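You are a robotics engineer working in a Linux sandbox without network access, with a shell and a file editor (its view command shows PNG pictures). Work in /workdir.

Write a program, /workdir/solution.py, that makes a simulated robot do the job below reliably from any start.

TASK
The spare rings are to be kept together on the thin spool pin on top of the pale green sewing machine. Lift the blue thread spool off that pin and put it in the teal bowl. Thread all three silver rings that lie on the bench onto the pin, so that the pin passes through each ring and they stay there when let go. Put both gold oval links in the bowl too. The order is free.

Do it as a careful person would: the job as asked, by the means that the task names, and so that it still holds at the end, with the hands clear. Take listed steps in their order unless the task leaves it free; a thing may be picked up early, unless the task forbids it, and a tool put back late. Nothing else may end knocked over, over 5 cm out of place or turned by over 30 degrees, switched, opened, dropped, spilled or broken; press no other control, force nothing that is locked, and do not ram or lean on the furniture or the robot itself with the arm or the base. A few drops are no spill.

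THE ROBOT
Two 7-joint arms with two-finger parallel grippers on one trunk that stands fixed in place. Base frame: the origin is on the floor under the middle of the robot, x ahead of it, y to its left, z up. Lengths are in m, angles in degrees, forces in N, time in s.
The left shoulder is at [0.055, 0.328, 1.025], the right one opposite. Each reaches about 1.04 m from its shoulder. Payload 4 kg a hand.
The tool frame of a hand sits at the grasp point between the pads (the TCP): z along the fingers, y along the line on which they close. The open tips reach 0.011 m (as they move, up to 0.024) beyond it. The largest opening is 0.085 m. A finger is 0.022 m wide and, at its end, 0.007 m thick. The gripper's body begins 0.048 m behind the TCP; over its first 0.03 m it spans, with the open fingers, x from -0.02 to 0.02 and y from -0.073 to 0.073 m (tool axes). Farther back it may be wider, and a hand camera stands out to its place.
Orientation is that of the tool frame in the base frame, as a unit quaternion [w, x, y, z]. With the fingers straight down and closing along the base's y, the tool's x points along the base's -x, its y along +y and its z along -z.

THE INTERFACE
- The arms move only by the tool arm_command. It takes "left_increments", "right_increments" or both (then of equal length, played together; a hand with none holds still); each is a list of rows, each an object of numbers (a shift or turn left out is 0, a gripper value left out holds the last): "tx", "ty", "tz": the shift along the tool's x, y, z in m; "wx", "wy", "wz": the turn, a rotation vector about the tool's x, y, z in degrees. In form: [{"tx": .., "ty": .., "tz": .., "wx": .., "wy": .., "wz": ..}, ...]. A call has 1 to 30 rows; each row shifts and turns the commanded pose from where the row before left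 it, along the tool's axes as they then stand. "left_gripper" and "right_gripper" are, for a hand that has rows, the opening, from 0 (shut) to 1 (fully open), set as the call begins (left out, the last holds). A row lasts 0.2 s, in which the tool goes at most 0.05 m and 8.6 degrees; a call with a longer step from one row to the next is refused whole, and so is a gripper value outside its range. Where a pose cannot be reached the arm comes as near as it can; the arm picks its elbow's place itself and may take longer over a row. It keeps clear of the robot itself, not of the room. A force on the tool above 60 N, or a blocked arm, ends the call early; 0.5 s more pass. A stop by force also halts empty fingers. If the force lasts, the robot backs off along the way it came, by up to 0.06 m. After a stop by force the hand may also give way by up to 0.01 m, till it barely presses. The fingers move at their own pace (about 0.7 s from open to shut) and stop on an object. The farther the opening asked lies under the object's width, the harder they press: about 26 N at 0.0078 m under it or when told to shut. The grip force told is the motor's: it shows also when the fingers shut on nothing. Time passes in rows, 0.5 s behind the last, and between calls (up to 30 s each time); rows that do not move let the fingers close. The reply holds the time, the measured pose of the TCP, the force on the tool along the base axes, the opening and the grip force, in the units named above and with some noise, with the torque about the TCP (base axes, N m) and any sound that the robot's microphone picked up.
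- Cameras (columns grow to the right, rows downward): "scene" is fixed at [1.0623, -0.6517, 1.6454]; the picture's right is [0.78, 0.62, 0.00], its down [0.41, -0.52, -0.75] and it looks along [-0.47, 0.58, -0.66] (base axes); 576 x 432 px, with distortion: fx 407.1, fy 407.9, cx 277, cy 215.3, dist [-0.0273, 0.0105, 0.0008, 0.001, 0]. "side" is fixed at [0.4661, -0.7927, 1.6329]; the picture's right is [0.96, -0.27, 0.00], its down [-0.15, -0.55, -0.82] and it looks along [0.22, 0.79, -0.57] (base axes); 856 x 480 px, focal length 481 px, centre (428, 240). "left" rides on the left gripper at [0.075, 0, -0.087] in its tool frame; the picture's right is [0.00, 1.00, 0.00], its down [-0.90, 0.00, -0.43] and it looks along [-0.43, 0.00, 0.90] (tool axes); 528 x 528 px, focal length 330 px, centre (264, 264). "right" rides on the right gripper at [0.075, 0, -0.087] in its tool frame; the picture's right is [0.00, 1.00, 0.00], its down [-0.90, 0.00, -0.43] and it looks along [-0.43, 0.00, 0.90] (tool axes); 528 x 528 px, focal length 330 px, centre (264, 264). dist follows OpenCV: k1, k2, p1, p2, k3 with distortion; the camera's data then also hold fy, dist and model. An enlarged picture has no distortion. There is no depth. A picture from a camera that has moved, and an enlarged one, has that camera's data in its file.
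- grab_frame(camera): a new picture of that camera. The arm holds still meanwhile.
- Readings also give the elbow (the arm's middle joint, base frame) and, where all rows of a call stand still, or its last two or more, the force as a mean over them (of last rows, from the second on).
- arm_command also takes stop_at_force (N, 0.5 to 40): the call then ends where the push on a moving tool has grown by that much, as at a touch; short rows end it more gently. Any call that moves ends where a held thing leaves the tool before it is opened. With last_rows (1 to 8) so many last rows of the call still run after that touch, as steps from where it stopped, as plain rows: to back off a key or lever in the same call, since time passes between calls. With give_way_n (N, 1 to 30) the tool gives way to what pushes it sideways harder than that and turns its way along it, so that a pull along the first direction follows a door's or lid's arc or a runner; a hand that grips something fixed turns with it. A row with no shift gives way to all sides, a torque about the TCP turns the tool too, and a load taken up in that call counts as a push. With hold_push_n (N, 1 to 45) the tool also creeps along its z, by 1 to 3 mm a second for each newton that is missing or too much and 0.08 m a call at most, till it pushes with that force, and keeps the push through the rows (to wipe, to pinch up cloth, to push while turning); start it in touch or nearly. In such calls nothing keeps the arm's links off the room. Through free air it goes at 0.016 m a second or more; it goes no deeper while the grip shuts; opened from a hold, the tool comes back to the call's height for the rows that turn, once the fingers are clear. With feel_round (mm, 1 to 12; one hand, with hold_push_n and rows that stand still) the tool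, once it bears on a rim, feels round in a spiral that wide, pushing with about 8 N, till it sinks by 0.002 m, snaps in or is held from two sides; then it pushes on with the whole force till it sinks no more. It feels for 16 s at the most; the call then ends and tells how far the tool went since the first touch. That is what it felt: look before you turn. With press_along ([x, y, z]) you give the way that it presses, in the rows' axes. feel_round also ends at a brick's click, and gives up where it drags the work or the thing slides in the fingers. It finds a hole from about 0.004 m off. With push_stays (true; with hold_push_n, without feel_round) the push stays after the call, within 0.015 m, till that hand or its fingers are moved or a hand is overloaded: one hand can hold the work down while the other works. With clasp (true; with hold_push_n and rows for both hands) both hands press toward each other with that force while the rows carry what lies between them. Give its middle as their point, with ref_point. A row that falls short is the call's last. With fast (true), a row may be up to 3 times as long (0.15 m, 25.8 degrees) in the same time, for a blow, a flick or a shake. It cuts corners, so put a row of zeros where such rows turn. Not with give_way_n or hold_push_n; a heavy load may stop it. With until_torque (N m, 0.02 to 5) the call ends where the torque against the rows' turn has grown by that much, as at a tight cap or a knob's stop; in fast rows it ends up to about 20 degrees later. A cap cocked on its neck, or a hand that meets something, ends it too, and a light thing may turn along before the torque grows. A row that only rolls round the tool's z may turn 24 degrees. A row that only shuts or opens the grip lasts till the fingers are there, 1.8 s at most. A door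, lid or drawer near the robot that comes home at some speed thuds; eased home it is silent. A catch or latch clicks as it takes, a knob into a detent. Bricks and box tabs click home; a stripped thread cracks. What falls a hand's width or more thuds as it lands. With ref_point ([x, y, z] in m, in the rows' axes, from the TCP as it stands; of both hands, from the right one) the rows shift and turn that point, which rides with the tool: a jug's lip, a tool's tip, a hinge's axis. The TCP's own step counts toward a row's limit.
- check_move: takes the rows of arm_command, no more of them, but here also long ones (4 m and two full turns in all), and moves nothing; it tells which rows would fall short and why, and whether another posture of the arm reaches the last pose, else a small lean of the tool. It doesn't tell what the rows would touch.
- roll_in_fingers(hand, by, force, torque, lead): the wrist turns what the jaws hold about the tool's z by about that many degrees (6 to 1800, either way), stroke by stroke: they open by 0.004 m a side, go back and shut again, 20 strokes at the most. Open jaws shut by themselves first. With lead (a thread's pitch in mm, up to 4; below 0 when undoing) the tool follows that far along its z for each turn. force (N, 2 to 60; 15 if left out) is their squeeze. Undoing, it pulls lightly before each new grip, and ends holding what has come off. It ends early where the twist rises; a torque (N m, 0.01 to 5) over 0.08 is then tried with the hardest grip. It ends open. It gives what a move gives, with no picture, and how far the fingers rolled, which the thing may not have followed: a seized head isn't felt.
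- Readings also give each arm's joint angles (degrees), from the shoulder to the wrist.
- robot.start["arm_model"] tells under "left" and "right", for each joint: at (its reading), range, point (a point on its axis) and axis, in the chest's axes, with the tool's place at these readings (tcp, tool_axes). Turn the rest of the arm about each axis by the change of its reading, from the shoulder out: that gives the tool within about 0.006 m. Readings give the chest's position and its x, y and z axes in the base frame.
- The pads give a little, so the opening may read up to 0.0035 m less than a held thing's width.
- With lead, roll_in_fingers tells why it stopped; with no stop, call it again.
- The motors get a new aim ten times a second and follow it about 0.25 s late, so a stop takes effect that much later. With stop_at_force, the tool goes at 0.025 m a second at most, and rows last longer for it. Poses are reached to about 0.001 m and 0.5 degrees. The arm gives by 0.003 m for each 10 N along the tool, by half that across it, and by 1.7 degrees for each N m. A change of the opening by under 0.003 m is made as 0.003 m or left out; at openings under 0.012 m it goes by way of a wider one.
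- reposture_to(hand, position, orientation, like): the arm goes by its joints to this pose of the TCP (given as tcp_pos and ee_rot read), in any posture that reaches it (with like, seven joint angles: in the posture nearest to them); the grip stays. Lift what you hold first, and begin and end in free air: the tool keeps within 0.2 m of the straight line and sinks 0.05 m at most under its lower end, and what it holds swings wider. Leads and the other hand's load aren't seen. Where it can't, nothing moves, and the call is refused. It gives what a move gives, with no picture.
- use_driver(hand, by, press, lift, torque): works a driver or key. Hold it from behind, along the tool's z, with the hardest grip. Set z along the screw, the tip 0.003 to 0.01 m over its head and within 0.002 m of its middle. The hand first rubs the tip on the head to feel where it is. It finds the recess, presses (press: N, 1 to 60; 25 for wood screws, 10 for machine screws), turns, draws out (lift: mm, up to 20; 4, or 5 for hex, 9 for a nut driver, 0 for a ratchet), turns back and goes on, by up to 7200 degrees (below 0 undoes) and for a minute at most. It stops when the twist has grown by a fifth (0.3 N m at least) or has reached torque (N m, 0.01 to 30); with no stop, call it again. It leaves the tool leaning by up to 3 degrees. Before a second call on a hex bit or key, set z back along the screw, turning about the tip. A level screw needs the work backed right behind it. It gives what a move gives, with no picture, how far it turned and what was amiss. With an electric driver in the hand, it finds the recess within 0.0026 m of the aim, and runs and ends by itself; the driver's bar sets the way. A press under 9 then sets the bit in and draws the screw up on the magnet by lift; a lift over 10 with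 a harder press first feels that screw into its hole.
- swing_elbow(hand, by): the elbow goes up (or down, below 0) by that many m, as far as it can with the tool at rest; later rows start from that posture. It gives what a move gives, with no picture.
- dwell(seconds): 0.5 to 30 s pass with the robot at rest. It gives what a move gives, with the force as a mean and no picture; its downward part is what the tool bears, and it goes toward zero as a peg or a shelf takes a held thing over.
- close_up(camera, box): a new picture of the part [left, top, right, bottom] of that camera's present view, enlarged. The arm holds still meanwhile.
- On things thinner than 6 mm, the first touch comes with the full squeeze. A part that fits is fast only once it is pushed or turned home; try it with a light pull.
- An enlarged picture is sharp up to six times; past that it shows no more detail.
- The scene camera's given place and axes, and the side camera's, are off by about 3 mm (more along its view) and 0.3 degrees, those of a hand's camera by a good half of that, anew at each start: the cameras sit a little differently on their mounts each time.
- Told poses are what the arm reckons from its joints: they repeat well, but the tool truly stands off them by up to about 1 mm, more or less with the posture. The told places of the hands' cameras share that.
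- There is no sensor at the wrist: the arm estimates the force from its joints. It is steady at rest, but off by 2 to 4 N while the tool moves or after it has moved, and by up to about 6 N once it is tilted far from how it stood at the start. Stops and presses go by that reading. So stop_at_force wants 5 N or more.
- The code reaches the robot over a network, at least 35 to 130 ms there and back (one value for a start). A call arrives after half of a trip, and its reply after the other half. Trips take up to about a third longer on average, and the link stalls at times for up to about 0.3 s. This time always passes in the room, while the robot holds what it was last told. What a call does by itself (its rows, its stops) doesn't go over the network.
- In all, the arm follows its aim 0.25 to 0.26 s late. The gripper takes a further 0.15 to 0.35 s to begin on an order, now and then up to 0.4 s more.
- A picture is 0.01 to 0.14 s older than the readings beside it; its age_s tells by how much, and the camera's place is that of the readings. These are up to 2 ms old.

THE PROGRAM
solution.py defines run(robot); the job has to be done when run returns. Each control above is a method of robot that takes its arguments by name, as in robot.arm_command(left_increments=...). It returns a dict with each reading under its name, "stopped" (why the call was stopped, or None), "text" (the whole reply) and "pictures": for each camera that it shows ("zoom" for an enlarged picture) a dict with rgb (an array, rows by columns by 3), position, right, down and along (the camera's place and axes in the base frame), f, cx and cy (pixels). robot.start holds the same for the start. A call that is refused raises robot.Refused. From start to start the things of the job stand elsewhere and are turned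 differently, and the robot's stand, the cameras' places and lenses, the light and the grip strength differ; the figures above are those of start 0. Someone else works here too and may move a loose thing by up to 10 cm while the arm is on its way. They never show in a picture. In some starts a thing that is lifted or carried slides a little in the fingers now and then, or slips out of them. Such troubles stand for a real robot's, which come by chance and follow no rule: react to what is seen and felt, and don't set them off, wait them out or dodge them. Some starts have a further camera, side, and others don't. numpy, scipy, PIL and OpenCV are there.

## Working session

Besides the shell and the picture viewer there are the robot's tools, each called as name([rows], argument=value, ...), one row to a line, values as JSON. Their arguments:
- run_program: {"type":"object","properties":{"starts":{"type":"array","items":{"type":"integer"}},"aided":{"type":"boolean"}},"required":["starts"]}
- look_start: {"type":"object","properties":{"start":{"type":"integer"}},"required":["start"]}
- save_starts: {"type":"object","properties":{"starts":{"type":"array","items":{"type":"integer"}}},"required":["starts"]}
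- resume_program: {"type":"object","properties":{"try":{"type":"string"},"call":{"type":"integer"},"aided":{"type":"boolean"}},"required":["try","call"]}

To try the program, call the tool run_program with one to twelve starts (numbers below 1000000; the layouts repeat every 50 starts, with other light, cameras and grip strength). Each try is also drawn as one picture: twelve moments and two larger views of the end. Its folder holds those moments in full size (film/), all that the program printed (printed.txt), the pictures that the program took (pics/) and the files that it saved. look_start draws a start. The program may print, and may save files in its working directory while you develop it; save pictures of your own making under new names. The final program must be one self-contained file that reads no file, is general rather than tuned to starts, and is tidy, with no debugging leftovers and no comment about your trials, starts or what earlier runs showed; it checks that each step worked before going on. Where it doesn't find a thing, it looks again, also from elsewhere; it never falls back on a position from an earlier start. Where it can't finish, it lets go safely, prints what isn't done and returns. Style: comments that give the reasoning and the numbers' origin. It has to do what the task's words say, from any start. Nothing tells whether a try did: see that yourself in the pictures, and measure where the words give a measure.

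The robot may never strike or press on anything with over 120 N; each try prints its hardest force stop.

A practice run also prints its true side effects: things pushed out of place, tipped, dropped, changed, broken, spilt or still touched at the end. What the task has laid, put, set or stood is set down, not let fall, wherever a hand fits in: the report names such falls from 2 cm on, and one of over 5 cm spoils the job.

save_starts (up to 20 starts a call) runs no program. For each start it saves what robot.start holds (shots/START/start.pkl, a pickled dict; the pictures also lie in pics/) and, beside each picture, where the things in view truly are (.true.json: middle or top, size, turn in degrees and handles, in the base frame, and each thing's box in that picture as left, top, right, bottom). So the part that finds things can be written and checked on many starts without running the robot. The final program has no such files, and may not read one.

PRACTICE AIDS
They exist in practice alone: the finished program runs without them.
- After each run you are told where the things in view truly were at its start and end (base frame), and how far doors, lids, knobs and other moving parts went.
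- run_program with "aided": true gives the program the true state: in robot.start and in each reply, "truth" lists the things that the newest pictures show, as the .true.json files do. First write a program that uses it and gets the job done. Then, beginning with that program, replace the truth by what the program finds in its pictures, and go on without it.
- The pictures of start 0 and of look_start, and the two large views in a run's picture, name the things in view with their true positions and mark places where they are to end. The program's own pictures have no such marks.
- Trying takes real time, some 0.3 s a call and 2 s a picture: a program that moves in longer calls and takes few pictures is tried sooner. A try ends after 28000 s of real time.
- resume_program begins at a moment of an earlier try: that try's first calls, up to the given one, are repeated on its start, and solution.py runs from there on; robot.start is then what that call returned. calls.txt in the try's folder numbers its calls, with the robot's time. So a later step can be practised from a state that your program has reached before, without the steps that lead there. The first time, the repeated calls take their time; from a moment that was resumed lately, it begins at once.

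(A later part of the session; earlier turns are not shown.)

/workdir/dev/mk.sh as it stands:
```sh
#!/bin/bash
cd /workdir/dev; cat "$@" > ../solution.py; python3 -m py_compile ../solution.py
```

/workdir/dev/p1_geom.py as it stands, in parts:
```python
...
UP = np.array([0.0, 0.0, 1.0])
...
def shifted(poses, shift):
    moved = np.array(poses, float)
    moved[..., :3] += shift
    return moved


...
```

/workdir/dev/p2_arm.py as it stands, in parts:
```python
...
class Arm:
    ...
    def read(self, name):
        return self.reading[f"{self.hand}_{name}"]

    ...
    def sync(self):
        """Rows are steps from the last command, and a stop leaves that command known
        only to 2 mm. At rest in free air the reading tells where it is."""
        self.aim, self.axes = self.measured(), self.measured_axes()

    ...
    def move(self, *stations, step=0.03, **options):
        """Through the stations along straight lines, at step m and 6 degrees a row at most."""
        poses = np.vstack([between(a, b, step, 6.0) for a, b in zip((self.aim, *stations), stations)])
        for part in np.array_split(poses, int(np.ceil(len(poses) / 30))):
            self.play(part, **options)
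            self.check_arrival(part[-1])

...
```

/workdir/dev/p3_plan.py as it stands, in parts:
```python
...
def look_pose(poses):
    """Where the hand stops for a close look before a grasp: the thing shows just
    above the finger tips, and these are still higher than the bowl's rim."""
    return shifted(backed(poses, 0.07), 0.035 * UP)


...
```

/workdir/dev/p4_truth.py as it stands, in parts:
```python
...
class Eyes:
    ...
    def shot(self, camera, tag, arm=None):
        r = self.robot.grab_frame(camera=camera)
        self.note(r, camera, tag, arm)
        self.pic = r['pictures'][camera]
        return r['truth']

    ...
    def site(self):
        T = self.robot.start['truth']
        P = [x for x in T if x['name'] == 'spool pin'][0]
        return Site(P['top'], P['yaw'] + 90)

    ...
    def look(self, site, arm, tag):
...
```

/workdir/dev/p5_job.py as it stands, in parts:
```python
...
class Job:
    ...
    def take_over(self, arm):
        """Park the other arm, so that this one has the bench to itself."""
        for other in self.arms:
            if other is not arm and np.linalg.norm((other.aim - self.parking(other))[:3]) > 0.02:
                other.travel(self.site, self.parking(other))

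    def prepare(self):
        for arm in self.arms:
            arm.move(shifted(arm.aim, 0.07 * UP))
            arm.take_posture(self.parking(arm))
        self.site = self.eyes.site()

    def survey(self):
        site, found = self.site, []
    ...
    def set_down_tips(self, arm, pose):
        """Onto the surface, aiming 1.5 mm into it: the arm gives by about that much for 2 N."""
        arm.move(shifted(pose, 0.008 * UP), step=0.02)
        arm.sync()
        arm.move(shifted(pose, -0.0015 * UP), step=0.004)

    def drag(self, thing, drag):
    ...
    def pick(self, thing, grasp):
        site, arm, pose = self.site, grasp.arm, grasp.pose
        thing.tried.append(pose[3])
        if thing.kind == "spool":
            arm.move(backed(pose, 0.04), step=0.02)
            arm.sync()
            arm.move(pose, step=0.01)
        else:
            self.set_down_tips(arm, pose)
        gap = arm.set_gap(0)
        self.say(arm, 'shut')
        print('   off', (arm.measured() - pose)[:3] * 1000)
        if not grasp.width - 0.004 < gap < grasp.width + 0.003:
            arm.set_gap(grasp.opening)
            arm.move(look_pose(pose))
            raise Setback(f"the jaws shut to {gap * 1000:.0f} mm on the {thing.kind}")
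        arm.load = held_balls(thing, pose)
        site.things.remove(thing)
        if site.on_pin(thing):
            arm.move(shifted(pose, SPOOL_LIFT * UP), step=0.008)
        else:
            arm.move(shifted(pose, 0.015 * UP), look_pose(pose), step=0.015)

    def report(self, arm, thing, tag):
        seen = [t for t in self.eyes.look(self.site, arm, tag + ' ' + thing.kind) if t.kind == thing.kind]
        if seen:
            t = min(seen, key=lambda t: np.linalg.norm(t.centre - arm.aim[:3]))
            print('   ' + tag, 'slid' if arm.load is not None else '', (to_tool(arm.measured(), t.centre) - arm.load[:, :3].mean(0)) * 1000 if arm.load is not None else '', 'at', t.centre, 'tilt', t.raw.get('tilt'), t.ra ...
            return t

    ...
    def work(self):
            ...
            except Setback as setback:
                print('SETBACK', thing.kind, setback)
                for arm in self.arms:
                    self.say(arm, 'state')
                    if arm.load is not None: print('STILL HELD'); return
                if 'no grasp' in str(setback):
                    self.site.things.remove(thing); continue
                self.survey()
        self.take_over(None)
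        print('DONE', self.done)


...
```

View /workdir/runs/013_start0/film.png

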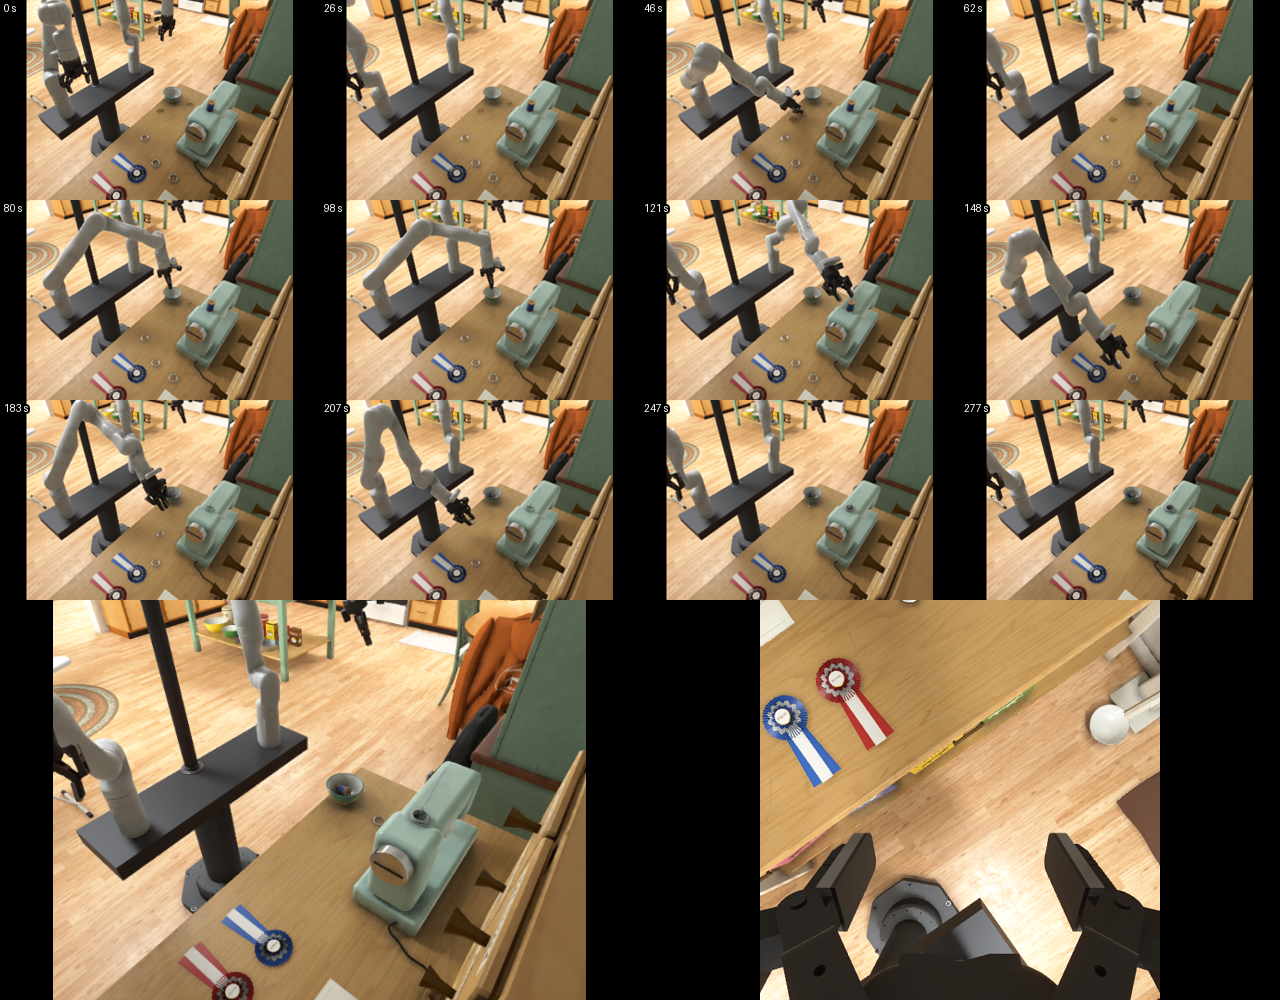

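```bash
cd /workdir; head -8 runs/013_start0/printed.txt | cut -c1-330; for r in 009_start1 010_start2 010_start3 011_start3 012_start0 012_start3 013_start28; do echo $r; grep -c "shut:" runs/$r/printed.txt; grep SETBACK runs/$r/printed.txt | cut -c1-200; done; ls runs/013_start28/pics | head -50 | tr '\n' ' '
```

```text
SURVEY [('spool', array([ 0.885, -0.05 ,  1.092])), ('ring', array([ 0.874, -0.283,  0.803])), ('ring', array([ 0.623, -0.192,  0.803])), ('ring', array([ 0.764, -0.273,  0.803])), ('link', array([0.562, 0.03 , 0.802])), ('link', array([0.677, 0.199, 0.802]))]
GRASP link [0.562 0.03  0.802] right [ 0.558   0.0239  0.825  57.     44.    ] open 0.041 cost 0.6 None
  look: t 37.9 right [ 0.5316 -0.0163  0.91   56.9759 44.2196] gap 0.0411 F [1.5, 1.1, -0.8] q [-11.6, 38.2, -46.6, 116.2, -29.3, -2.6, 67.9] 
  shut: t 43.1 right [ 0.5578  0.0239  0.8251 56.9081 44.0378] gap 0.0 F [-0.3, 0.7, 3.5] q [-3.8, 52.8, -43.4, 111.3, -24.9, -13.0, 68.3] 
   off [-0.2099  0.0442  0.1252]
SETBACK link the jaws shut to 0 mm on the link
  state: t 33.9 left [ 0.371   0.5482  1.1903 34.9044 25.1389] gap 0.0852 F [-0.9, -0.5, -2.4] q [-34.7, -8.8, 0.7, 93.3, -0.2, 70.4, 0.6] 
  state: t 47.6 right [ 0.5317 -0.0162  0.9099 56.878  43.9067] gap 0.0411 F [1.3, -0.7, -2.0] q [-11.2, 37.9, -45.8, 116.0, -26.6, -2.1, 64.8] 
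009_start1
0
010_start2
0
010_start3
0
011_start3
0
012_start0
0
012_start3
0
013_start28
6
000_left.json 000_left.png 000_right.json 000_right.png 000_scene.json 000_scene.png 000_side.json 000_side.png 008_left.json 008_left.png 011_left.json 011_left.png 013_left.json 013_left.png 020_left.json 020_left.png 022_left.json 022_left.png 030_left.json 030_left.png 036_left.json 036_left.png 038_left.json 038_left.png 046_left.json 046_left.png 052_left.json 052_left.png 055_left.json 055_left.png 056_zoom.json 056_zoom.png 064_left.json 064_left.png 070_left.json 070_left.png 073_left.json 073_left.png 080_left.json 080_left.png 081_zoom.json 081_zoom.png 086_left.json 086_left.png 087_zoom.json 087_zoom.png 090_left.json 090_left.png 097_left.json 097_left.png 
```

```bash
cd /workdir; cat dev/ov.py dev/mont.py; sed -n 1,30p runs/013_start0/calls.txt | cut -c1-200
```

```text
import numpy as np, json, cv2, itertools
def load(f):
    c=json.load(open(f.replace('.png','.json')))
    c={k:(np.array(v) if isinstance(v,list) else v) for k,v in c.items()}
    c['rgb']=cv2.imread(f)[:,:,::-1].copy(); return c
def proj(c,P):
    d=np.asarray(P,float)-c['position']; z=d@c['along']; x=d@c['right']/z; y=d@c['down']/z
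    if 'dist' in c:
        k1,k2,p1,p2,k3=c['dist']; r=x*x+y*y; g=1+k1*r+k2*r*r+k3*r**3
        x,y=x*g+2*p1*x*y+p2*(r+2*x*x),y*g+p1*(r+2*y*y)+2*p2*x*y
    return np.stack([c['cx']+c['f']*x,c['cy']+c.get('fy',c['f'])*y],-1),z
def ray(c,u,v):
    d=c['along']+c['right']*(u-c['cx'])/c['f']+c['down']*(v-c['cy'])/c.get('fy',c['f']); return d/np.linalg.norm(d)
def tri(obs):
    A=np.zeros((3,3));b=np.zeros(3)
    for c,u,v in obs:
        d=ray(c,u,v);M=np.eye(3)-np.outer(d,d);A+=M;b+=M@c['position']
    return np.linalg.solve(A,b)
def onz(c,u,v,z):
    d=ray(c,u,v); return c['position']+d*(z-c['position'][2])/d[2]
def draw(c,boxes,pin,yaw,s=2):
    im=cv2.resize(c['rgb'],None,fx=s,fy=s,interpolation=cv2.INTER_CUBIC)
    a=np.radians(yaw);R=np.array([[np.cos(a),-np.sin(a),0],[np.sin(a),np.cos(a),0],[0,0,1]])
    for b in boxes:
        C=np.array(list(itertools.product(b[0:2],b[2:4],b[4:6])))@R.T+[pin[0],pin[1],0]
        for i in range(8):
            for k in (1,2,4):
                if not i&k:
                    L=np.linspace(C[i],C[i|k],40);uv,z=proj(c,L);ok=(z>0.05)&(np.abs(uv).max(1)<2000)
                    if ok.sum()>1: cv2.polylines(im,[(uv[ok]*s*16).astype(np.int32)],False,(255,0,0),1,cv2.LINE_AA,4)
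    return im
import sys
from PIL import Image, ImageDraw
out,cols=sys.argv[1],int(sys.argv[2]); fs=sys.argv[3:]
sc=1
if fs[0].startswith('s='): sc=float(fs[0][2:]); fs=fs[1:]
ims=[Image.open(f).convert('RGB') for f in fs]
ims=[i.resize((int(i.width*sc),int(i.height*sc)),Image.LANCZOS) for i in ims] if sc!=1 else ims
w=max(i.width for i in ims);h=max(i.height for i in ims)
W=Image.new('RGB',(w*cols,h*((len(ims)+cols-1)//cols)))
D=ImageDraw.Draw(W)
for i,im in enumerate(ims):
    W.paste(im,(w*(i%cols),h*(i//cols))); D.text((w*(i%cols)+3,h*(i//cols)+3),fs[i][-38:],fill='red')
W.save(out)
1 1.2 s arm_command
2 9.5 s reposture_to
3 10.6 s arm_command
4 19.1 s reposture_to
5 22.4 s arm_command
6 22.5 s grab_frame
7 25.9 s arm_command
8 28.9 s arm_command
9 28.9 s grab_frame
10 33.9 s arm_command
11 37.9 s arm_command
12 37.9 s grab_frame
13 40.2 s arm_command
14 41.4 s arm_command
15 43.1 s arm_command
16 45.5 s arm_command
17 47.6 s arm_command
18 50.4 s arm_command
19 50.5 s grab_frame
20 53.4 s arm_command
21 57.1 s arm_command
22 57.2 s grab_frame
23 62.4 s arm_command
24 67.0 s arm_command
25 67.0 s grab_frame
26 68.8 s arm_command
27 69.9 s arm_command
28 71.2 s arm_command
29 74.2 s arm_command
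30 80.2 s arm_command
```

```bash
cd /workdir; python3 - <<'E'
s=open('dev/p5_job.py').read()
s=s.replace("""        arm.sync()
        arm.move(shifted(pose, -0.0015 * UP), step=0.004)""","""        arm.sync()
        self.eyes.look(self.site, arm, 'hover')
        arm.move(shifted(pose, -0.0015 * UP), step=0.004)""")
s=s.replace("""            arm.sync()
            arm.move(pose, step=0.01)""","""            arm.sync()
            self.eyes.look(self.site, arm, 'hover spool')
            arm.move(pose, step=0.01)""")
s=s.replace("""            arm.move(shifted(pose, 0.015 * UP), look_pose(pose), step=0.015)

""","""            arm.move(shifted(pose, 0.015 * UP), look_pose(pose), step=0.015)
        self.report(arm, thing, 'lifted')

""")
s=s.replace("""        self.site = self.eyes.site()
""","""        self.site = self.eyes.site()
        self.eyes.shot('scene', 'parked')
""")
s=s.replace("""        self.take_over(None)
""","""        self.take_over(None)
        self.eyes.shot('scene', 'end')
""")
open('dev/p5_job.py','w').write(s)
E
dev/mk.sh p1_geom.py p2_arm.py p3_plan.py p4_truth.py p5_job.py
```

```text
(no output)
```

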